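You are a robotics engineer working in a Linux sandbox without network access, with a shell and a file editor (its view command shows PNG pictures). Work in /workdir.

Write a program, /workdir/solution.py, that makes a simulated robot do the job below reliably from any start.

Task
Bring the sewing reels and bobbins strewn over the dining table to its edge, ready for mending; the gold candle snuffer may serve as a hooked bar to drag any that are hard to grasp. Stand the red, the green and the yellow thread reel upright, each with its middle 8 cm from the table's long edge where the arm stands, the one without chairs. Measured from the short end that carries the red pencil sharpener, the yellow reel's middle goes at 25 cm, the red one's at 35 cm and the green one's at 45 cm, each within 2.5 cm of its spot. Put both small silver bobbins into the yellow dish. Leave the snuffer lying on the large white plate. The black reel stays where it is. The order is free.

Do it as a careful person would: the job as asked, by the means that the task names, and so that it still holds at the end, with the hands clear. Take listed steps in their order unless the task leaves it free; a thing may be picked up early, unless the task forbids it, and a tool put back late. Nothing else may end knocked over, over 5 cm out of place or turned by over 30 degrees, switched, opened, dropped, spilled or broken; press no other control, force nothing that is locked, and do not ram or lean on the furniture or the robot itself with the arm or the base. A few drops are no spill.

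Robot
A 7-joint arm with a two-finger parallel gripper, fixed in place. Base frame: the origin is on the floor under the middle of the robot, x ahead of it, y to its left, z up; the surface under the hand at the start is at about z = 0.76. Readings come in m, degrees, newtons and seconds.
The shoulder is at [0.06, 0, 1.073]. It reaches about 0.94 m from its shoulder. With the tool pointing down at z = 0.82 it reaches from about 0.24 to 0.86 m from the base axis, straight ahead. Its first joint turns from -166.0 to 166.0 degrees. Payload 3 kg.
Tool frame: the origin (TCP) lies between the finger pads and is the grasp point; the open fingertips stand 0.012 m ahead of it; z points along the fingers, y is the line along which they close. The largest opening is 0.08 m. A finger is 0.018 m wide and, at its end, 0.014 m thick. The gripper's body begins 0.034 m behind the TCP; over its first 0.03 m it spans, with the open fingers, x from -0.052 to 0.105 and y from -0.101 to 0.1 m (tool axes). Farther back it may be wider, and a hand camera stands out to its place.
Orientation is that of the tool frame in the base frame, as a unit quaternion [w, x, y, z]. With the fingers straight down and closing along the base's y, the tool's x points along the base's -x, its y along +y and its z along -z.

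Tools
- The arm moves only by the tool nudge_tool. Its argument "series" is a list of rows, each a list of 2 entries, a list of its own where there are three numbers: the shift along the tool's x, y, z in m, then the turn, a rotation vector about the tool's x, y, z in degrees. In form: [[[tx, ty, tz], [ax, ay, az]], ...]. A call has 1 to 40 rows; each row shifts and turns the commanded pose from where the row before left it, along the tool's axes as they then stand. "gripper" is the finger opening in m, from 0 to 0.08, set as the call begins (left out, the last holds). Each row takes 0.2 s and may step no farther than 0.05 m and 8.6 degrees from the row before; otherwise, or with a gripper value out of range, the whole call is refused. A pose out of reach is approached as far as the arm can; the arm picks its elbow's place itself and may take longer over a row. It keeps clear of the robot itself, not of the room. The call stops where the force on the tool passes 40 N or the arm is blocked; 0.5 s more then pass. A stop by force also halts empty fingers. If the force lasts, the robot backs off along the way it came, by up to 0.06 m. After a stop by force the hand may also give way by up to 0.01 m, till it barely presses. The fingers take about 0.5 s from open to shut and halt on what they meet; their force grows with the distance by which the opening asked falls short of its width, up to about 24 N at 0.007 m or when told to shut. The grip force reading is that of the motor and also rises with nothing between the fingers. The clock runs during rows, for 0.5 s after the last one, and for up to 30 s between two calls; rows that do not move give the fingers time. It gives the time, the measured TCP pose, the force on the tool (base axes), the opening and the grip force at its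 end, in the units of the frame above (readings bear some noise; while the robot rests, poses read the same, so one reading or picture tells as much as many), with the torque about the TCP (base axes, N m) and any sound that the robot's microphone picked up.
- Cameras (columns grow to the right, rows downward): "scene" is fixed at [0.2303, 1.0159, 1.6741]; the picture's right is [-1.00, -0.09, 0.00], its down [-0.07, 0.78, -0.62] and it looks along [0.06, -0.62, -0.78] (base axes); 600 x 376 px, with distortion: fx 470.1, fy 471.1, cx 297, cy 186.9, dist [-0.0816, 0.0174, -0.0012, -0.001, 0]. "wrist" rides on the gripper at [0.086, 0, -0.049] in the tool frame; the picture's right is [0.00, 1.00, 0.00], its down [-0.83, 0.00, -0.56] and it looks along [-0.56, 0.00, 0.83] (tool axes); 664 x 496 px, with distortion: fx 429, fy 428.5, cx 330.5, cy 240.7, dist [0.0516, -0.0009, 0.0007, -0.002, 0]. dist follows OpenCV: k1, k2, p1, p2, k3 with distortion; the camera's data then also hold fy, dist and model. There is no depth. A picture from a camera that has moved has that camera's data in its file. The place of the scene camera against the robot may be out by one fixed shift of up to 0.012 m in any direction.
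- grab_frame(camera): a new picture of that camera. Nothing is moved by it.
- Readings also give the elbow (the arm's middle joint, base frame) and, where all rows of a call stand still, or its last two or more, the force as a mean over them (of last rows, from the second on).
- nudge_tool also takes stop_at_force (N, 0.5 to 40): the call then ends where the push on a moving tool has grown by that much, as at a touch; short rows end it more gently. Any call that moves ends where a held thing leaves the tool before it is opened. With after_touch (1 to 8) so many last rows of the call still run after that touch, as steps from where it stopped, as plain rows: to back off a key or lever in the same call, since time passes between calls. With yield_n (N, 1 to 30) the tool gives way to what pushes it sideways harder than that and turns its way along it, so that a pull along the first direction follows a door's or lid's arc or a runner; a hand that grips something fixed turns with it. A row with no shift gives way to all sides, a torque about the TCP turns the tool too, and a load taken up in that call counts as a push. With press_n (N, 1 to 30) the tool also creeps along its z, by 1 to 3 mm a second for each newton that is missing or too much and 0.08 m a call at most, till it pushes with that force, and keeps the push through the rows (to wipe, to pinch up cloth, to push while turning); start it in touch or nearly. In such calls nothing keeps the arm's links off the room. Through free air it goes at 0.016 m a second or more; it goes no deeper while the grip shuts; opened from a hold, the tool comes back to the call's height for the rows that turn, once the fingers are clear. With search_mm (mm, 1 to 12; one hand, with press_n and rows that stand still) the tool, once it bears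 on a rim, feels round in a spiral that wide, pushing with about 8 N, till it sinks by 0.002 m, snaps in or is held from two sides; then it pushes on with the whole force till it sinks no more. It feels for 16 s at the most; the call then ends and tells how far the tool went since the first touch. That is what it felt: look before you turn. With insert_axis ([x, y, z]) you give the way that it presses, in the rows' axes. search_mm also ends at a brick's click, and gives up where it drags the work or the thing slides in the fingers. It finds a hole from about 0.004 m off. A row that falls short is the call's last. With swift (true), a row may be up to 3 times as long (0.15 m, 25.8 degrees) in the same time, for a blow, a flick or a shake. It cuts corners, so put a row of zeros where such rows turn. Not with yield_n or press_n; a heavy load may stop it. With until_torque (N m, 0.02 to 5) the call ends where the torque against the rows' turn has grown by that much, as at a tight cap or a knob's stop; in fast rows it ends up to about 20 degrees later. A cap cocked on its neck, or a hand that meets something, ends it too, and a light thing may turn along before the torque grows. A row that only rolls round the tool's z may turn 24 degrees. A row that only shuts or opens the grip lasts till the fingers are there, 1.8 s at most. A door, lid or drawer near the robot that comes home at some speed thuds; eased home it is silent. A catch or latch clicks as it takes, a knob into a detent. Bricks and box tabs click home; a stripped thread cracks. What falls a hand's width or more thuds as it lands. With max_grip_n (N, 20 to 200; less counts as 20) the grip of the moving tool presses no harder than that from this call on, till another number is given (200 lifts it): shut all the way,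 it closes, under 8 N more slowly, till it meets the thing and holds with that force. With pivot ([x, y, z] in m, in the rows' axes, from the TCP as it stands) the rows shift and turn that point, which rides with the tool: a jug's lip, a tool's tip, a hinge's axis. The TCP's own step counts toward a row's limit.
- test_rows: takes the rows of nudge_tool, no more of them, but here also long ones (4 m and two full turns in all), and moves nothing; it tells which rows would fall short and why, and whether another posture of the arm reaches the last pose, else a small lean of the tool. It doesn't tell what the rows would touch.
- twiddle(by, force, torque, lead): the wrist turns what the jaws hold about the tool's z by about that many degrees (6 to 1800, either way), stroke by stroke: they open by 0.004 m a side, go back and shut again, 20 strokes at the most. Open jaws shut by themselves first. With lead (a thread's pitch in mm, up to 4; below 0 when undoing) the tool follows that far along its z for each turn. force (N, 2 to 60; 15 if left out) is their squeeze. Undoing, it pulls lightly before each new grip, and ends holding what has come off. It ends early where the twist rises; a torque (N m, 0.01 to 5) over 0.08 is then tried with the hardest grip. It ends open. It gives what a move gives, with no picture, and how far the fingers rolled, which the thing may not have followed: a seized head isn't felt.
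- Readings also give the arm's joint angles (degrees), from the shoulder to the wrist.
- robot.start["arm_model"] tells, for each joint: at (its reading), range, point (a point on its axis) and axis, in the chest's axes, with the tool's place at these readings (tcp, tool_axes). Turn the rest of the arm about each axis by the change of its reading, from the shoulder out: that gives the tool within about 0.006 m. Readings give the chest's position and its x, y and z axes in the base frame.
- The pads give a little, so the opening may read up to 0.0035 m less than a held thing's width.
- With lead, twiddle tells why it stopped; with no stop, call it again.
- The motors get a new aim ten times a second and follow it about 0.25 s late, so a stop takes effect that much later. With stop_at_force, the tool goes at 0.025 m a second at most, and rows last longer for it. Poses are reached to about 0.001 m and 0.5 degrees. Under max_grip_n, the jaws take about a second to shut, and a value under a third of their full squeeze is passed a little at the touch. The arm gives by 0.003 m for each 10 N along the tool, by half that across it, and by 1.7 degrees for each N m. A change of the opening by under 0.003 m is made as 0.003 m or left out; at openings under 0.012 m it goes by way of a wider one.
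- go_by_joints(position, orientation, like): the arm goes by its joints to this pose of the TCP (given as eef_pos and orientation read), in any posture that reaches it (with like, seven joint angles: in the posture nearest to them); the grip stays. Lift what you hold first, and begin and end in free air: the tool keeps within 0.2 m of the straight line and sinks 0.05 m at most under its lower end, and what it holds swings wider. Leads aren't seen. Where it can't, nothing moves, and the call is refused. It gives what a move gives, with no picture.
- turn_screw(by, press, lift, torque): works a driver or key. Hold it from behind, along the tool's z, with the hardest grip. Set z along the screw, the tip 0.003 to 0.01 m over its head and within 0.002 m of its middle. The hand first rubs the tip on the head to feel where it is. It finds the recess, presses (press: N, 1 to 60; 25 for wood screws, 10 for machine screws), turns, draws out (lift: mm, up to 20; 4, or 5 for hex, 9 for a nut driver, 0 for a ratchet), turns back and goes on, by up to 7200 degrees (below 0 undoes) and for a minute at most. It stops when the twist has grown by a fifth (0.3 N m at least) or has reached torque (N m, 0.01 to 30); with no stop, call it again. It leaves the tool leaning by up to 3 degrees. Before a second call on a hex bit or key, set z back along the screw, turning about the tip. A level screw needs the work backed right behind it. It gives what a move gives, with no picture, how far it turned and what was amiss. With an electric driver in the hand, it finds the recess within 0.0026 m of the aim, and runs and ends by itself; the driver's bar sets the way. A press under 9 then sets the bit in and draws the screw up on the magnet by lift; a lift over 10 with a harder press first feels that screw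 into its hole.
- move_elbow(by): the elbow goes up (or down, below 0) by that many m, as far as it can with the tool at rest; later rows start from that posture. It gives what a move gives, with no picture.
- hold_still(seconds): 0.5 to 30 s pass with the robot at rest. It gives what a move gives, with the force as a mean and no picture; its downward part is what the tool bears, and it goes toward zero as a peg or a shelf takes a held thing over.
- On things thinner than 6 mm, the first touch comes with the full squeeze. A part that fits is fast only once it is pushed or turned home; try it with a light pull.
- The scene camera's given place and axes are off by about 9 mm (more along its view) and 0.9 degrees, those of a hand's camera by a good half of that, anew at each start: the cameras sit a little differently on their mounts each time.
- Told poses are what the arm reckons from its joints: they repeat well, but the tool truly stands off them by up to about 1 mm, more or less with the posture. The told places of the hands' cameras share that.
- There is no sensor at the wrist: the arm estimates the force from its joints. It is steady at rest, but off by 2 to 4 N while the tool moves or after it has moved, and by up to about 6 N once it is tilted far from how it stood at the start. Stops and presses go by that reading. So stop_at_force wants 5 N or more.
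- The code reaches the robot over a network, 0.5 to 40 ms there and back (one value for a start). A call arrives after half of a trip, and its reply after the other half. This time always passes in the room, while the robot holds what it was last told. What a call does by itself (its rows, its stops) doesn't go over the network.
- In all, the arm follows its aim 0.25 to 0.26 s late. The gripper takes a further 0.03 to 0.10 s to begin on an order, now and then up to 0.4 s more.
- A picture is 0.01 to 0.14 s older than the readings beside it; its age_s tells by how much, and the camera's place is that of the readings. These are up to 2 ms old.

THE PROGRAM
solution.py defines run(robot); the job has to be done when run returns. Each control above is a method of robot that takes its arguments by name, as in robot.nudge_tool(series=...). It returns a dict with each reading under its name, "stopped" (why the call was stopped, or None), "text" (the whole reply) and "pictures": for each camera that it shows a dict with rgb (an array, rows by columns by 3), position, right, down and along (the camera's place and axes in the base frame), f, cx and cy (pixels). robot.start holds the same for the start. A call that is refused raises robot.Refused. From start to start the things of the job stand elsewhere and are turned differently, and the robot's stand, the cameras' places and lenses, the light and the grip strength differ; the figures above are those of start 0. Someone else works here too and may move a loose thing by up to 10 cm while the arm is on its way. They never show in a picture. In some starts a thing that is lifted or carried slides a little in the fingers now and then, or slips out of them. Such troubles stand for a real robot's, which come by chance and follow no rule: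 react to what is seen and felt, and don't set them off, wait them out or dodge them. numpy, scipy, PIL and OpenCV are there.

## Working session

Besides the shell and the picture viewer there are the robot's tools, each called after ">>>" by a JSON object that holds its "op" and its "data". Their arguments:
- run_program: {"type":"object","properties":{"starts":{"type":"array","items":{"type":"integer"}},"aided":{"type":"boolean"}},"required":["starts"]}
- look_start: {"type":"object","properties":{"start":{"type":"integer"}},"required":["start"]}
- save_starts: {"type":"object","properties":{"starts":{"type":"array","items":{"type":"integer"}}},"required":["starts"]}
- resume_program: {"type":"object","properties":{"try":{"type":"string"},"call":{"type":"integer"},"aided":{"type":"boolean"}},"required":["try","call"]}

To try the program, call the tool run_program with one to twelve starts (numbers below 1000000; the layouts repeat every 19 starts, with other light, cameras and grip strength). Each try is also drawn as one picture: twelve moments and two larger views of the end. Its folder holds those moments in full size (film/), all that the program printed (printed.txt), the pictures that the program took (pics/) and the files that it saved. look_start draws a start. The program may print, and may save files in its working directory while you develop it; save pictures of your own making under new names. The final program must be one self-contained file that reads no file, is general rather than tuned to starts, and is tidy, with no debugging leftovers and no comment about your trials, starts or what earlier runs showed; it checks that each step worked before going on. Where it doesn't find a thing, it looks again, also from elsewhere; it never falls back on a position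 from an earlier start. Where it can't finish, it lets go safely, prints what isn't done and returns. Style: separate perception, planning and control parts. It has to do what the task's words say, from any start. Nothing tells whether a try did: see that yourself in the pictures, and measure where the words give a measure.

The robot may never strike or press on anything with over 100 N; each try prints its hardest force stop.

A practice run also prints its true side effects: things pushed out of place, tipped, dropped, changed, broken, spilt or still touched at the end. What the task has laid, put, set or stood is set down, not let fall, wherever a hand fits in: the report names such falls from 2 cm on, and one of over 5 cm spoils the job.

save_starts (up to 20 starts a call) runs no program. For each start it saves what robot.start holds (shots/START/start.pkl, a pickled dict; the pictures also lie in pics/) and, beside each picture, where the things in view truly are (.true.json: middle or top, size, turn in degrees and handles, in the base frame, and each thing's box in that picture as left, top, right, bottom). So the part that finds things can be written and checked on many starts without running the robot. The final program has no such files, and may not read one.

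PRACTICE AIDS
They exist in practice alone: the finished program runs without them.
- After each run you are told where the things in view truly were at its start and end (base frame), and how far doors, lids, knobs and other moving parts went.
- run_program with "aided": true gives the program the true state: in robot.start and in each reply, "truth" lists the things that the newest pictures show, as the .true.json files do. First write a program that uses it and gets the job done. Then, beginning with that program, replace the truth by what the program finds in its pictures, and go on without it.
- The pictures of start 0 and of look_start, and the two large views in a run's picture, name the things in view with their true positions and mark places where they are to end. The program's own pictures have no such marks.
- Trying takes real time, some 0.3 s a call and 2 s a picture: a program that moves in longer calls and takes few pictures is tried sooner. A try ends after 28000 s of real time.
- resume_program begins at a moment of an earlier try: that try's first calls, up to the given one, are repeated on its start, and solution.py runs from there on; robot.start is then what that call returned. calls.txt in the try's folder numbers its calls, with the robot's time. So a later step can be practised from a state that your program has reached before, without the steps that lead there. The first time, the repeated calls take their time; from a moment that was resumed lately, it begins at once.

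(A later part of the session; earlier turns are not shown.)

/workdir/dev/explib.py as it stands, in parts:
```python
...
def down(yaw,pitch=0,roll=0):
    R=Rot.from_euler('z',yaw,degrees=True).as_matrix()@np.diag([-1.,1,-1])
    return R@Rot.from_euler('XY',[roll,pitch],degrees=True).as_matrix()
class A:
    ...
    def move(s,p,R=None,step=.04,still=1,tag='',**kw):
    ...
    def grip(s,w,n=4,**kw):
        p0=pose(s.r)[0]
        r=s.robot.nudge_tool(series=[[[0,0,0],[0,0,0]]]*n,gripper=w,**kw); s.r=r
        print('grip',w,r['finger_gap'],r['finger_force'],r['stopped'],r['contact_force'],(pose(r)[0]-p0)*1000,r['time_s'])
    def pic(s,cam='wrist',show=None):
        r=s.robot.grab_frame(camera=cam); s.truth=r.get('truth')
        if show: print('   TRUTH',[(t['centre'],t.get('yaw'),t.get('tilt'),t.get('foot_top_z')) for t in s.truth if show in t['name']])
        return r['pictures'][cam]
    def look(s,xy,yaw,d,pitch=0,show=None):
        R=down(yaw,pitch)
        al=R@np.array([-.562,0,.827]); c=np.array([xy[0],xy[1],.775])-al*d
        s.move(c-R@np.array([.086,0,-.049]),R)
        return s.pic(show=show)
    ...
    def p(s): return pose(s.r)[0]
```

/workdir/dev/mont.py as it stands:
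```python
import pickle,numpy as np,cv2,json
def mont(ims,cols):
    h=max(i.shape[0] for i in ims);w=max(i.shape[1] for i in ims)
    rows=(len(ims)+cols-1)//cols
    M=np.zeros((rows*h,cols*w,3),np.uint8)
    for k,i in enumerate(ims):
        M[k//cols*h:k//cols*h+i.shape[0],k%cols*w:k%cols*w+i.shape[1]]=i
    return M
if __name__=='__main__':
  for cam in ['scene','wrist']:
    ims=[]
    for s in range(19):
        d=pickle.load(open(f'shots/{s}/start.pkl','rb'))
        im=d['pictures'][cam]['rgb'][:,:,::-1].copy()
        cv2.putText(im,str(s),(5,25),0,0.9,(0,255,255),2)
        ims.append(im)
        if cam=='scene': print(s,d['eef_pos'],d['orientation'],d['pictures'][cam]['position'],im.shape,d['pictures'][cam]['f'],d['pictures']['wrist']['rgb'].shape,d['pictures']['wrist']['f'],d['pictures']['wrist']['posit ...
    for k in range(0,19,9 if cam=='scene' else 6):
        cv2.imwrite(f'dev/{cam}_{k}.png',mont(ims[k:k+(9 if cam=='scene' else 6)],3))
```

>>> {"op": "run_program", "data": {"starts": [0], "aided": true}}

```text
start 0: the program ran to its end; ended at 55 s after 52 calls; force stops 0; side effects: sweet dish was pushed out of place; sweet dish is still touched; picture: runs/004_start0/film.png
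truly, at the start (base frame, m): reel of thread middle [0.504, 0.412, 0.78], turned -41.0 degrees; front of the dining table top [0.136, 0.631, 0.76], turned -38.0 degrees; reel of thread middle [0.485, 0.322, 0.78], turned -52.0 degrees; reel of thread middle [0.415, 0.448, 0.78], turned -74.0 degrees; bobbin middle [0.336, 0.534, 0.766], turned -49.0 degrees; sweet dish middle [0.326, 0.382, 0.778], turned 125.0 degrees; bobbin middle [0.713, 0.118, 0.766], turned -166.0 degrees; candle snuffer middle [0.56, 0.588, 0.774], turned -138.0 degrees; side plate middle [0.118, 0.616, 0.77], turned -157.0 degrees; sponge middle [0.649, 0.506, 0.776]; long lighter middle [0.531, 0.647, 0.77], turned 52.0 degrees; long lighter button middle [0.52, 0.634, 0.784], slid to -0.0 (shut 0.0, open 0.005)
truly, at the end (base frame, m): reel of thread middle [0.504, 0.412, 0.78], turned -41.0 degrees; front of the dining table top [0.136, 0.631, 0.76], turned -38.0 degrees; reel of thread middle [0.574, 0.22, 0.78], turned -78.0 degrees; reel of thread middle [0.415, 0.448, 0.78], turned -74.0 degrees; bobbin middle [0.341, 0.294, 0.846], turned 0.0 degrees; sweet dish middle [0.341, 0.303, 0.861], turned 172.0 degrees; bobbin middle [0.713, 0.118, 0.766], turned -166.0 degrees; candle snuffer middle [0.56, 0.588, 0.774], turned -138.0 degrees; side plate middle [0.118, 0.616, 0.77], turned -157.0 degrees; long lighter middle [0.531, 0.647, 0.77], turned 52.0 degrees; sponge middle [0.649, 0.506, 0.776]; long lighter button middle [0.52, 0.634, 0.784], slid to -0.0 (shut 0.0, open 0.005); tin of shoe polish middle [0.746, 0.404, 0.768], turned -38.0 degrees
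truly, parts that move: long lighter button slides from 0 (shut) to 5 (open) mm: -0 at the start, -0 to -0 on the way, -0 at the end; tv remote three key slides from 0 (shut) to 2 (open) mm: -0 at the start, -0 to -0 on the way, -0 at the end; tv remote two key slides from 0 (shut) to 2 (open) mm: -0 at the start, -0 to -0 on the way, -0 at the end; tv remote channel down key slides from 0 (shut) to 2 (open) mm: -0 at the start, -0 to -0 on the way, -0 at the end; tv remote one key slides from 0 (shut) to 2 (open) mm: -0 at the start, -0 to -0 on the way, -0 at the end; calculator plus key slides from 0 (shut) to 2 (open) mm: -0 at the start, -0 to -0 on the way, -0 at the end; tv remote channel up key slides from 0 (shut) to 2 (open) mm: -0 at the start, -0 to -0 on the way, -0 at the end
78], -38.0, 0, [0.76, 0.8])]
 move 10 [0.337  0.5338 0.8803] err [ 1.  -0.2  0.3] [ 0.  -0.3 -0.3] None F [0.2, -1.8, -0.6] gap 0.0448 0.0 28.6 {}
 move 3 [0.3357 0.5347 0.8001] err [-0.3  0.7  0.1] [ 0.1 -0.1  0.1] None F [-0.3, -1.0, -0.8] gap 0.0448 0.1 30.0 {}
 move 1 [0.3367 0.5341 0.776 ] err [0.7 0.1 0. ] [ 0.1 -0.1  0.1] None F [-0.5, 0.3, -0.1] gap 0.0448 0.2 31.5 {}
grip 0 0.0188 24.0 None [-0.2, -0.8, 0.1] [-0.3 -0.1 -0.1] 33.1
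 move 3 [0.3358 0.534  0.86  ] err [-0.2  0.   0. ] [-0.1 -0.1  0.1] None F [-1.7, -1.6, -1.3] gap 0.0188 24.2 34.4 {}
   TRUTH [([0.336, 0.534, 0.85], -48.0, 0, [0.844, 0.856]), ([0.713, 0.118, 0.766], -166.0, 0, [0.76, 0.772])]
 move 4 [0.3257 0.3814 0.8593] err [-0.3 -0.6 -0.7] [ 0.2  0.2 -0.4] None F [0.5, -0.6, -0.1] gap 0.0188 24.0 35.9 {}
 move 2 [0.3262 0.3821 0.8101] err [0.2 0.1 0.1] [-0.2 -0.2  0.2] None F [-1.9, -1.6, 0.7] gap 0.0188 23.6 37.1 {}
dish move 14 [0.3259 0.3831 0.7799] err [-0.1  1.1  9.9] [-0.2 -0.2  0.2] stopped in row 13: the force on the tool changed by as much as was asked; the commanded pose now lies on the row's line, as far along as the tool got F [-0.2, -1.0, 0.9] gap 0.0188 23.9 40.2 {'stopped in row 13': "the force on the tool changed by as much as was asked; the commanded pose now lies on the row's line, as far along as the tool got"}
   TRUTH [([0.326, 0.383, 0.77], -53.0, 0, [0.764, 0.776]), ([0.713, 0.118, 0.766], -166.0, 0, [0.76, 0.772])]
 move 1 [0.326  0.3825 0.7814] err [ 0.1 -0.6 -0.5] [ 0.2  0.2 -0.3] None F [-1.2, -0.9, -1.4] gap 0.0188 24.0 41.2 {}
grip 0.025 0.022 0.1 None [-1.4, -0.7, -1.7] [ 0.   0.1 -0.1] 42.5
 move 3 [0.3254 0.382  0.8807] err [-0.6  0.   0.7] [-0.1 -0.1  0.1] None F [0.9, -1.3, -1.8] gap 0.022 0.1 43.8 {}
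   TRUTH [([0.326, 0.382, 0.869], -53.0, 0, [0.863, 0.875]), ([0.713, 0.118, 0.766], -166.0, 0, [0.76, 0.772])]
 move 2 [0.3264 0.3816 0.9494] err [ 0.4 -0.4 -0.6] [ 0.2 -0.   0.2] None F [-0.3, -0.9, -0.6] gap 0.0248 0.0 45.0 {}
 move 9 [0.588  0.5413 0.9328] err [0.7 0.5 0. ] [-0.1 -0.1 -0. ] None F [-0.4, -1.8, -1.6] gap 0.0248 0.1 47.6 {}
 move 5 [0.6047 0.5525 0.8596] err [ 0.6 -1.1  0.5] [-0.1  0.3 -0.1] None F [-1.8, -1.9, -1.7] gap 0.0252 0.1 49.4 {}
 move 12 [0.1368 0.5018 0.8932] err [-1.4  0.1 -1.7] [-0.1 -0.2  0.1] None F [-0.5, -0.1, -1.5] gap 0.0252 0.1 52.9 {}
 move 8 [0.3409 0.3013 0.8635] err [ 0.8 -0.9  0.9] [ 0.  -0.1 -0. ] None F [-0.8, -0.6, 0.3] gap 0.0252 0.0 55.4 {}
   TRUTH [([0.341, 0.303, 0.861], 172.0, 30, [0.82, 0.901])]
```

```bash
cd /workdir; cut -c1-330 runs/004_start0/printed.txt | head -22; python3 - <<'E'
import sys,glob,cv2
sys.path.insert(0,'dev')
from mont import mont
f=sorted(glob.glob('runs/004_start0/pics/*wrist.png'))[1:]
print(len(f))
cv2.imwrite('dev/m.png',mont([cv2.resize(cv2.imread(f[i]),None,fx=.75,fy=.75,interpolation=cv2.INTER_AREA) for i in [0,1,2,4,7,8,9,10,11,12,14,15]],4))
E
```

```text
 move 7 [0.6007 0.2495 0.9002] err [ 0.7 -0.5  0.2] [-0.2 -0.  -0. ] None F [-0.4, -1.3, -0.2] gap 0.08 0.1 2.2 {}
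grip 0.08 0.08 0.0 None [0.0, -1.3, -0.1] [-0.3  0.4  0.2] 2.9
grip 0.08 0.08 0.1 None [0.1, -1.3, -0.3] [0. 0. 0.] 3.6
 move 1 [0.5995 0.25   0.9004] err [-0.5  0.   0.4] [ 0.2  0.2 -0. ] None F [-0.1, -2.9, -1.2] gap 0.08 0.1 4.3 {}
 move 1 [0.6005 0.25   0.8992] err [ 0.5  0.  -0.8] [ 0.2  0.2 -0. ] None F [-0.9, -2.9, -0.9] gap 0.08 0.2 5.0 {}
 move 3 [0.5994 0.2501 0.8   ] err [-0.6  0.1  0. ] [-0.1 -0.2  0.3] None F [0.4, -1.9, 1.7] gap 0.03 0.1 6.4 {}
table move 8 [0.6002 0.25   0.7725] err [0.2 0.  7.5] [-0.1 -0.2 -0.2] stopped in row 8: the force on the tool changed by as much as was asked; the commanded pose now lies on the row's line, as far along as the tool got F [-1.3, -1.7, 2.3] gap 0.0296 0.2 8.6 {'stopped in row 8': "the force on the tool changed by as much as was a
grip 0.03 0.0296 0.1 None [-0.8, -1.4, 1.5] [0.  0.1 0. ] 9.5
 move 3 [0.5992 0.25   0.8801] err [-0.8  0.   0.1] [-0.1  0.1 -0. ] None F [2.1, -0.7, -0.3] gap 0.0596 0.1 10.9 {}
 move 4 [0.4843 0.3219 0.88  ] err [-0.7 -0.1  0. ] [-0.   0.1  0.2] None F [-0.1, -1.2, -1.1] gap 0.0596 0.0 12.4 {}
 move 2 [0.4853 0.3221 0.8276] err [ 0.3  0.1 -0.4] [0.  0.  0.1] None F [-0.7, -1.9, -1.8] gap 0.0596 0.0 13.6 {}
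 move 1 [0.4856 0.3221 0.7882] err [0.6 0.1 0.2] [ 0.   0.  -0.4] None F [-0.4, -1.4, -0.9] gap 0.0596 0.0 15.7 {}
grip 0 0.0232 23.9 None [-0.3, -1.4, -0.9] [0.  0.  0.1] 17.3
 move 2 [0.4845 0.322  0.8601] err [-0.5  0.   0.1] [ 0.  -0.1  0.1] None F [0.2, -0.4, 0.2] gap 0.0232 24.4 18.4 {}
   TRUTH [([0.504, 0.412, 0.78], -41.0, 0, [0.76, 0.8]), ([0.484, 0.322, 0.852], -52.0, 0, [0.832, 0.872]), ([0.415, 0.448, 0.78], -74.0, 0, [0.76, 0.8]), ([0.831, 0.108, 0.78], -38.0, 0, [0.76, 0.8])]
 move 4 [0.5757 0.2191 0.8598] err [ 0.7 -0.9 -0.2] [-0.   0.1  0. ] None F [-0.5, -1.1, 0.9] gap 0.0228 23.8 20.1 {}
 move 2 [0.5745 0.2208 0.7999] err [-0.5  0.8 -0.1] [-0.   0.1  0. ] None F [-2.1, -0.5, -1.0] gap 0.0228 23.7 21.3 {}
place move 6 [0.5744 0.2198 0.7902] err [-0.6 -0.2  7.2] [0.1 0.  0. ] stopped in row 5: the force on the tool changed by as much as was asked; the commanded pose now lies on the row's line, as far along as the tool got F [-0.4, -0.5, 1.3] gap 0.0228 23.9 22.8 {'stopped in row 5': "the force on the tool changed by as much as was
grip 0.05 0.0496 0.1 None [-0.3, -0.5, 1.0] [ 0.  -0.1  0. ] 24.4
 move 3 [0.5751 0.2209 0.8797] err [ 0.1  0.9 -0.3] [-0.   0.1  0. ] None F [-0.9, -1.4, 0.1] gap 0.0496 0.0 25.7 {}
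   TRUTH [([0.504, 0.412, 0.78], -41.0, 0, [0.76, 0.8]), ([0.574, 0.22, 0.78], -78.0, 0, [0.76, 0.8]), ([0.415, 0.448, 0.78], -74.0, 0, [0.76, 0.8]), ([0.831, 0.108, 0.78], -38.0, 0, [0.76, 0.8])]
 move 10 [0.337  0.5338 0.8803] err [ 1.  -0.2  0.3] [ 0.  -0.3 -0.3] None F [0.2, -1.8, -0.6] gap 0.0448 0.0 28.6 {}
17
```

View /workdir/dev/m.png

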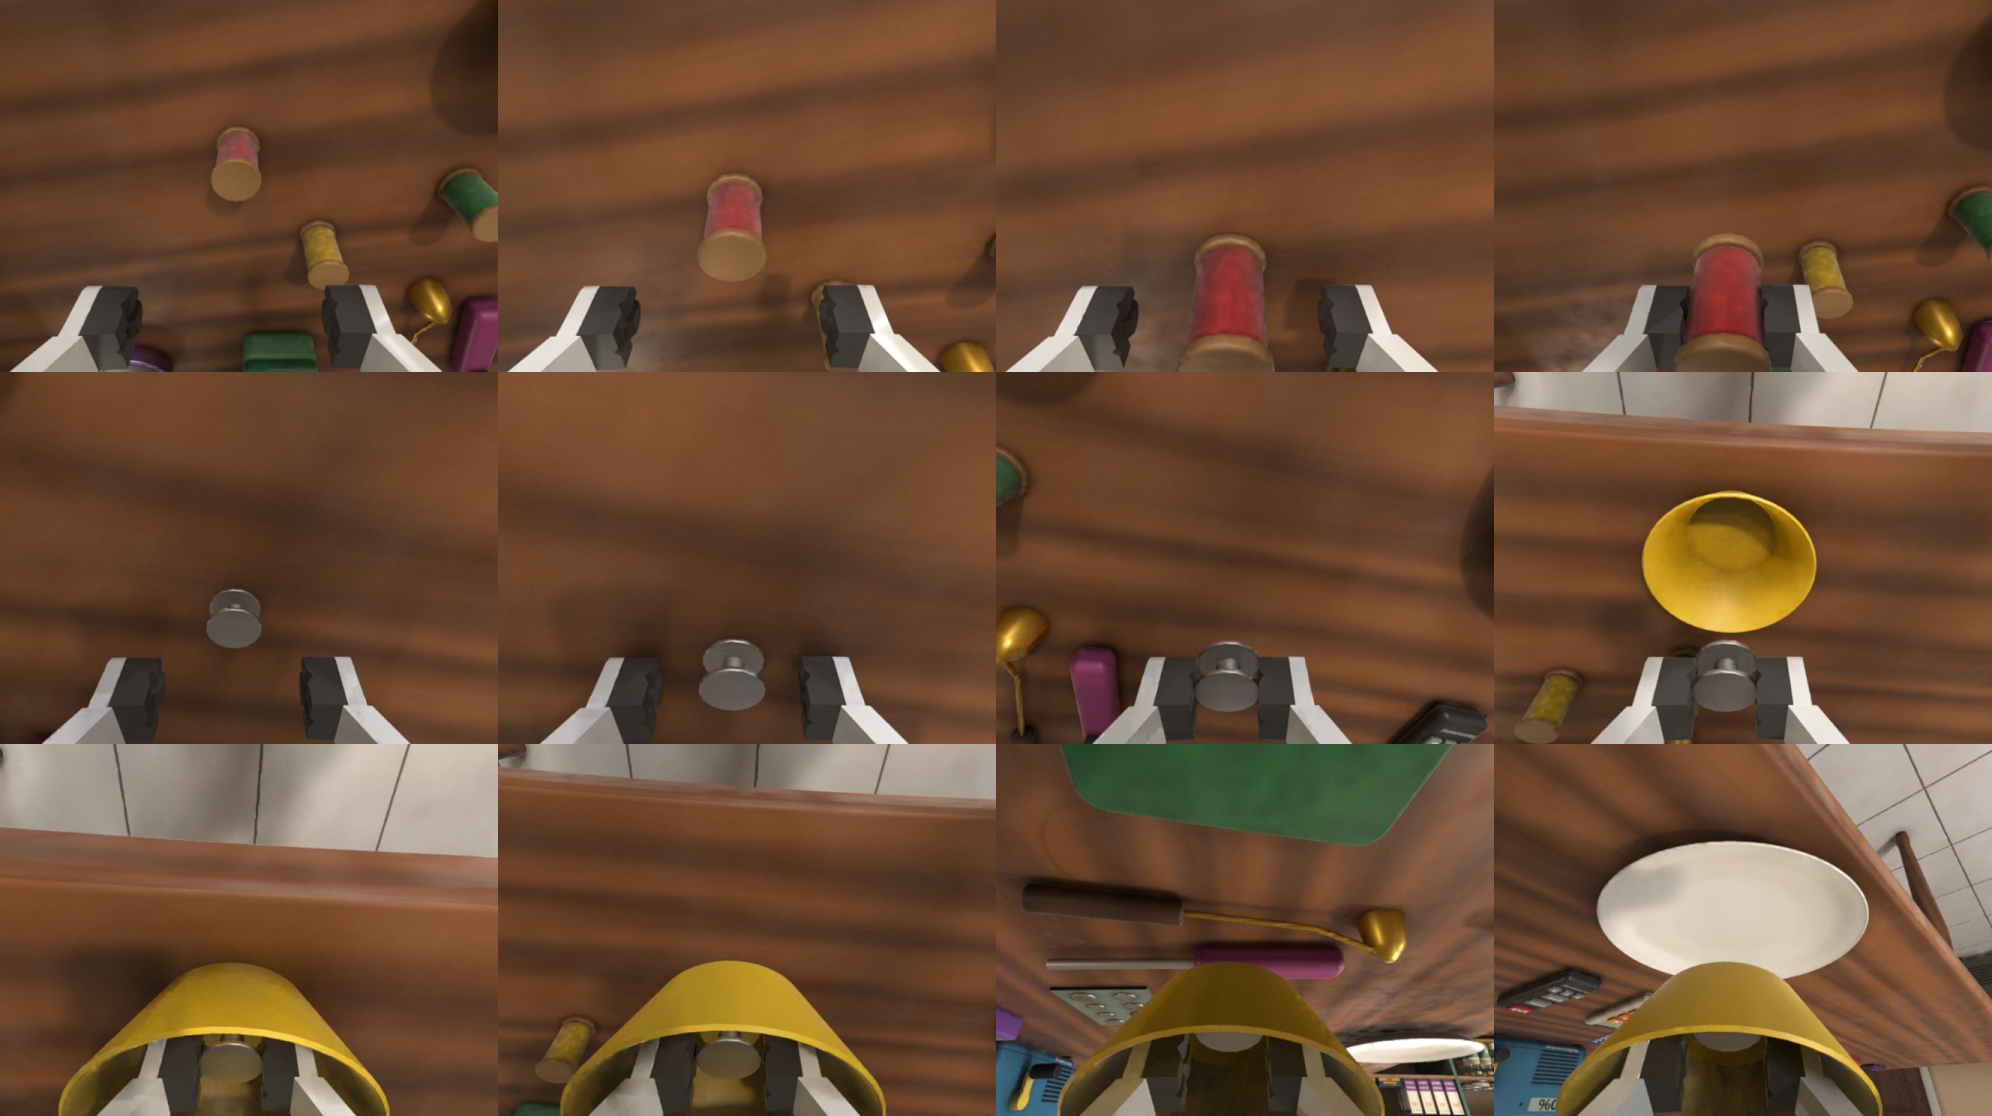

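```bash
cd /workdir; df -h . | tail -1; cat dev/explib.py - > solution.py <<'E'
def run(robot):
    a=A(robot)
    a.move([.326,.382,.88],down(55),gripper=.015)
    for zt in [.790,.785,.780,.775,.770]:
        a.move([.326,.382,zt+.0125]); a.grip(.06,5); a.grip(.015,3)
    a.move([.326,.382,.90],gripper=.015); a.pic(show='dish')
    a.move([.4,.45,.95],gripper=.08)
    P=[]
    for yaw,d,pt in [(142,.2,-25),(142,.22,30),(-38,.2,-20),(52,.22,0)]:
        if yaw==-38: a.move([.5,.5,.97],down(50))
        P.append(a.look((.56,.588),yaw,d,pt))
    pickle.dump(P,open('sn.pkl','wb'))
    c=np.array([.56,.588]); d=np.array([np.cos(np.radians(-138)),np.sin(np.radians(-138))])
    g=c-0.0*d
    a.move([*g,.86],down(42),gripper=.03); a.pic()
    a.move([*g,.80]);a.move([*g,.775],stop_at_force=5,still=0); a.pic()
    a.grip(0); a.pic(show='snuf')
    a.move([*g,.87]); a.pic(show='snuf')
    a.move([.35,.62,.87],down(62));a.move([.118,.616,.87],down(85)); a.pic(show='snuf')
    a.move([.118,.616,.815]); a.move([.118,.616,.775],stop_at_force=5,still=0,step=.003,tag='plate'); a.pic(show='snuf')
    a.grip(.03); a.pic(show='snuf'); a.move([.118,.616,.9]); a.pic(show='snuf')
    a.look((.118,.616),175,.3,0,show='plate')
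    a.look((.118,.616),175,.25,-25,show='snuf')
E
```

```text
/dev/vda        252G  1.4G   80G   2% /
```

>>> {"op": "run_program", "data": {"starts": [0], "aided": true}}

```text
start 0: the program ran to its end; ended at 86 s after 51 calls; force stops 0; side effects: none; picture: runs/005_start0/film.png
truly, at the start (base frame, m): reel of thread middle [0.504, 0.412, 0.78], turned -41.0 degrees; front of the dining table top [0.136, 0.631, 0.76], turned -38.0 degrees; reel of thread middle [0.485, 0.322, 0.78], turned -52.0 degrees; reel of thread middle [0.415, 0.448, 0.78], turned -74.0 degrees; bobbin middle [0.336, 0.534, 0.766], turned -49.0 degrees; sweet dish middle [0.326, 0.382, 0.778], turned 125.0 degrees; bobbin middle [0.713, 0.118, 0.766], turned -166.0 degrees; candle snuffer middle [0.56, 0.588, 0.774], turned -138.0 degrees; side plate middle [0.118, 0.616, 0.77], turned -157.0 degrees; sponge middle [0.649, 0.506, 0.776]; long lighter middle [0.531, 0.647, 0.77], turned 52.0 degrees; long lighter button middle [0.52, 0.634, 0.784], slid to -0.0 (shut 0.0, open 0.005)
truly, at the end (base frame, m): reel of thread middle [0.504, 0.412, 0.78], turned -41.0 degrees; front of the dining table top [0.136, 0.631, 0.76], turned -38.0 degrees; reel of thread middle [0.485, 0.322, 0.78], turned -52.0 degrees; reel of thread middle [0.415, 0.448, 0.78], turned -74.0 degrees; bobbin middle [0.713, 0.118, 0.766], turned -166.0 degrees; candle snuffer middle [0.606, 0.655, 0.774], turned -138.0 degrees; side plate middle [0.118, 0.616, 0.77], turned -157.0 degrees; tv remote three key middle [0.291, 0.769, 0.778], slid to -0.0 (shut 0.0, open 0.002); tv remote two key middle [0.282, 0.778, 0.778], slid to -0.0 (shut 0.0, open 0.002); tv remote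 channel down key middle [0.298, 0.794, 0.779], slid to -0.0 (shut 0.0, open 0.002); tv remote middle [0.314, 0.809, 0.768], turned -46.0 degrees; long lighter middle [0.531, 0.647, 0.77], turned 52.0 degrees; long lighter button middle [0.52, 0.634, 0.784], slid to -0.0 (shut 0.0, open 0.005); two rand coin middle [0.484, 0.789, 0.765], turned -34.0 degrees; two rand coin middle [0.509, 0.77, 0.765], turned -28.0 degrees; coin mat middle [0.484, 0.815, 0.762], turned -38.0 degrees
truly, parts that move: long lighter button slides from 0 (shut) to 5 (open) mm: -0 at the start, -0 to -0 on the way, -0 at the end; tv remote three key slides from 0 (shut) to 2 (open) mm: -0 at the start, -0 to -0 on the way, -0 at the end; tv remote two key slides from 0 (shut) to 2 (open) mm: -0 at the start, -0 to -0 on the way, -0 at the end; tv remote channel down key slides from 0 (shut) to 2 (open) mm: -0 at the start, -0 to -0 on the way, -0 at the end; tv remote one key slides from 0 (shut) to 2 (open) mm: -0 at the start, -0 to -0 on the way, -0 at the end; tv remote channel up key slides from 0 (shut) to 2 (open) mm: -0 at the start, -0 to -0 on the way, -0 at the end; calculator equals key slides from 0 (shut) to 2 (open) mm: -0 at the start, -0 to -0 on the way, -0 at the end; calculator back key slides from 0 (shut) to 2 (open) mm: -0 at the start, -0 to -0 on the way, -0 at the end
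.0796 0.1 63.2 {}
 move 2 [0.5597 0.5877 0.8597] err [-0.3 -0.3 -0.3] [0.1 0.  0.1] None F [-0.3, 0.1, -0.1] gap 0.0296 0.2 64.3 {}
 move 2 [0.5599 0.5884 0.8001] err [-0.1  0.4  0.1] [0.1 0.  0.1] None F [-1.2, -1.9, -0.9] gap 0.0296 0.1 65.5 {}
 move 1 [0.5599 0.5882 0.7972] err [-0.1  0.2 22.2] [0.1 0.  0.1] stopped in row 1: the force on the tool changed by as much as was asked; the commanded pose now lies on the row's line, as far along as the tool got F [-1.5, -0.1, -0.5] gap 0.0296 0.0 66.5 {'stopped in row 1': "the force on the tool changed by as much as was asked; the commanded pose now lies on the row's line, as far along as the tool got"}
grip 0 0.0 19.0 None [-1.6, -0.3, -0.7] [0.  0.  0.1] 68.1
   TRUTH [([0.606, 0.655, 0.774], -138.0, 0, [0.759, 0.789])]
 move 2 [0.5598 0.5884 0.8698] err [-0.2  0.4 -0.2] [-0.3 -0.1 -0.3] None F [-1.2, -0.6, -1.4] gap 0.0 19.0 69.3 {}
   TRUTH [([0.606, 0.655, 0.774], -138.0, 0, [0.759, 0.789])]
 move 6 [0.3497 0.6198 0.8704] err [-0.3 -0.2  0.4] [-0.2  0.3  0.3] None F [0.3, -1.8, -0.7] gap 0.0 19.0 71.2 {}
 move 6 [0.1184 0.6159 0.8707] err [ 0.4 -0.1  0.7] [ 0.3 -0.  -0.3] None F [-0.3, -1.6, -1.8] gap 0.0 18.9 73.1 {}
   TRUTH [([0.606, 0.655, 0.774], -138.0, 0, [0.759, 0.789])]
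 move 2 [0.1181 0.6165 0.8143] err [ 0.1  0.5 -0.7] [-0.1 -0.1  0.1] None F [0.9, -1.4, 0.2] gap 0.0 18.9 74.3 {}
plate move 14 [0.1179 0.6172 0.7785] err [-0.1  1.2  3.5] [-0.1 -0.1  0.1] stopped in row 14: the force on the tool changed by as much as was asked; the commanded pose now lies on the row's line, as far along as the tool got F [-1.9, -0.6, 1.1] gap 0.0 19.4 77.9 {'stopped in row 14': "the force on the tool changed by as much as was asked; the commanded pose now lies on the row's line, as far along as the tool got"}
   TRUTH [([0.606, 0.655, 0.774], -138.0, 0, [0.759, 0.789])]
grip 0.03 0.03 0.0 None [-1.2, -0.5, -1.0] [ 0.2 -0.9  0.3] 79.5
   TRUTH [([0.606, 0.655, 0.774], -138.0, 0, [0.759, 0.789])]
 move 4 [0.1183 0.616  0.8999] err [ 0.3  0.  -0.1] [-0.2  0.   0.2] None F [-0.2, -0.1, 0.3] gap 0.03 0.0 81.0 {}
   TRUTH [([0.606, 0.655, 0.774], -138.0, 0, [0.759, 0.789])]
 move 12 [0.2003 0.6085 0.974 ] err [ 0.  -0.3 -0.1] [-0.3  0.1 -0.3] None F [-2.3, -1.6, -2.1] gap 0.03 0.1 84.2 {}
   TRUTH [([0.118, 0.616, 0.77], -157.0, 0, [0.76, 0.78])]
 move 4 [0.2337 0.6049 0.8948] err [ 0.1 -1.  -0.1] [0.1 0.2 0.1] None F [-0.7, -1.5, -1.6] gap 0.03 0.1 85.8 {}
   TRUTH [([0.606, 0.655, 0.774], -138.0, 0, [0.759, 0.789])]
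```

```bash
cd /workdir; d=$(ls -d runs/*_start0 | tail -1); sed 's/stopped in row.*got F/STOP F/; s/{.*//' $d/printed.txt | cut -c1-160 | grep -v "^ move"; python3 - $d <<'E'
import sys,glob,cv2
sys.path.insert(0,'dev')
from mont import mont
f=sorted(glob.glob(sys.argv[1]+'/pics/*wrist.png'))[2:]
print(len(f))
cv2.imwrite('dev/m.png',mont([cv2.imread(f[i]) for i in [0,1,2,7,12,13]],3))
E
```

```text
grip 0.06 0.0424 0.0 None [0.1, -0.3, 1.0] [ 0.  -0.1 -0.1] 9.6
grip 0.015 0.0152 0.1 None [0.1, -0.2, -0.2] [ 0.1  0.2 -0.2] 11.1
grip 0.06 0.0384 0.1 None [-0.6, -0.2, 0.5] [-0.1  0.  -0.5] 18.4
grip 0.015 0.0152 0.2 None [-1.3, 1.1, 0.3] [0.1 0.2 0.3] 19.7
grip 0.06 0.034 0.0 None [-1.3, -1.1, -0.8] [-0.7  0.6  0.1] 26.9
grip 0.015 0.0148 0.1 None [-0.4, -0.2, -1.5] [-0.1  0.2  0.7] 28.4
grip 0.06 0.0296 0.1 None [-0.2, -0.4, -0.7] [ 0.5  0.  -0.4] 35.7
grip 0.015 0.0152 0.0 None [0.0, -0.6, -1.3] [0.1 0.2 0.5] 37.2
grip 0.06 0.0256 0.1 None [0.2, -0.6, 0.5] [0. 0. 0.] 44.5
grip 0.015 0.0156 0.0 None [0.4, -0.4, 1.4] [0. 0. 0.] 45.8
   TRUTH [([0.324, 0.383, 0.778], 131.0, 0, [0.76, 0.796])]
grip 0 0.0 19.0 None [-1.6, -0.3, -0.7] [0.  0.  0.1] 68.1
   TRUTH [([0.606, 0.655, 0.774], -138.0, 0, [0.759, 0.789])]
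   TRUTH [([0.606, 0.655, 0.774], -138.0, 0, [0.759, 0.789])]
   TRUTH [([0.606, 0.655, 0.774], -138.0, 0, [0.759, 0.789])]
plate move 14 [0.1179 0.6172 0.7785] err [-0.1  1.2  3.5] [-0.1 -0.1  0.1] STOP F [-1.9, -0.6, 1.1] gap 0.0 19.4 77.9 
   TRUTH [([0.606, 0.655, 0.774], -138.0, 0, [0.759, 0.789])]
grip 0.03 0.03 0.0 None [-1.2, -0.5, -1.0] [ 0.2 -0.9  0.3] 79.5
   TRUTH [([0.606, 0.655, 0.774], -138.0, 0, [0.759, 0.789])]
   TRUTH [([0.606, 0.655, 0.774], -138.0, 0, [0.759, 0.789])]
   TRUTH [([0.118, 0.616, 0.77], -157.0, 0, [0.76, 0.78])]
   TRUTH [([0.606, 0.655, 0.774], -138.0, 0, [0.759, 0.789])]
14
```

View /workdir/dev/m.png

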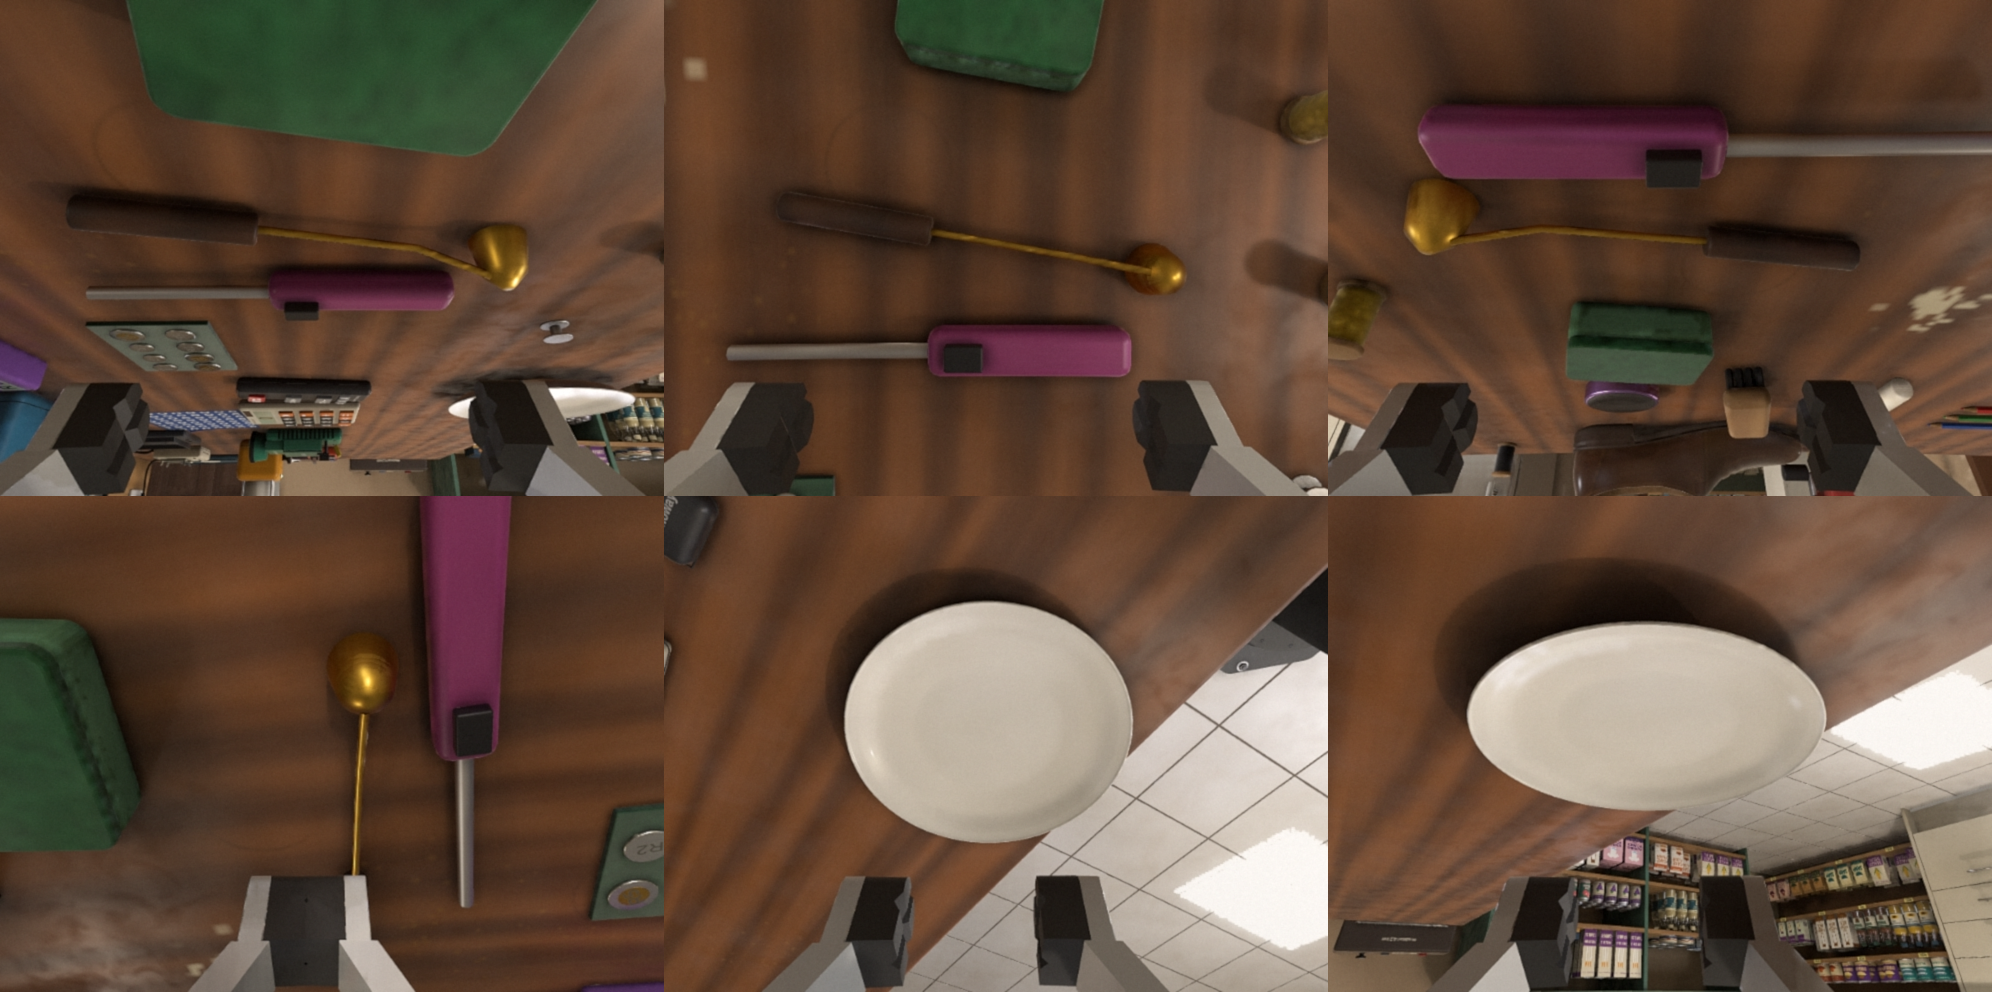

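```bash
cd /workdir; cat > dev/cam.py <<'E'
import numpy as np,cv2
def project(p,X):
    Y=(np.asarray(X,float)-p['position'])@np.array([p['right'],p['down'],p['along']]).T
    x=Y[...,0]/Y[...,2];y=Y[...,1]/Y[...,2];k1,k2,p1,p2,k3=p['dist'];r=x*x+y*y;g=1+k1*r+k2*r*r
    return np.stack([p['f']*(x*g+2*p1*x*y+p2*(r+2*x*x))+p['cx'],p['fy']*(y*g+p1*(r+2*y*y)+2*p2*x*y)+p['cy']],-1)
E
python3 - <<'E'
import sys,pickle,numpy as np,cv2
sys.path.insert(0,'dev')
from cam import *
P=pickle.load(open('runs/005_start0/sn.pkl','rb'))
c=np.array([.56,.588,.76]); d=np.array([np.cos(np.radians(-138)),np.sin(np.radians(-138)),0]); n=np.array([-d[1],d[0],0])
out=[]
s=np.arange(-.125,.125,.0002)
for k,up in [(0,[0,0,1]),(2,[0,0,1]),(1,n),(3,n)]:
    h=np.arange(.04,-.01,-.0002) if k in(0,2) else np.arange(.025,-.025,-.0002)
    X=c+s[None,:,None]*d+h[:,None,None]*np.array(up)+(0 if k in (0,2) else np.array([0,0,.008]))
    uv=project(P[k],X).astype(np.float32)
    im=cv2.remap(P[k]['rgb'][:,:,::-1],uv[...,0],uv[...,1],cv2.INTER_CUBIC); im=cv2.convertScaleAbs(im,alpha=1.5)
    for t in range(-120,121,20): cv2.line(im,(int((t+125)*5),0),(int((t+125)*5),250),(255,255,0),1); cv2.putText(im,str(t),(int((t+125)*5)+2,12),0,.4,(255,255,255))
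    for t in range(0,250,50): cv2.line(im,(0,t),(1250,t),(120,120,0),1)
    out.append(im)
cv2.imwrite('dev/m.png',np.vstack(out))
E
```

```text
(no output)
```

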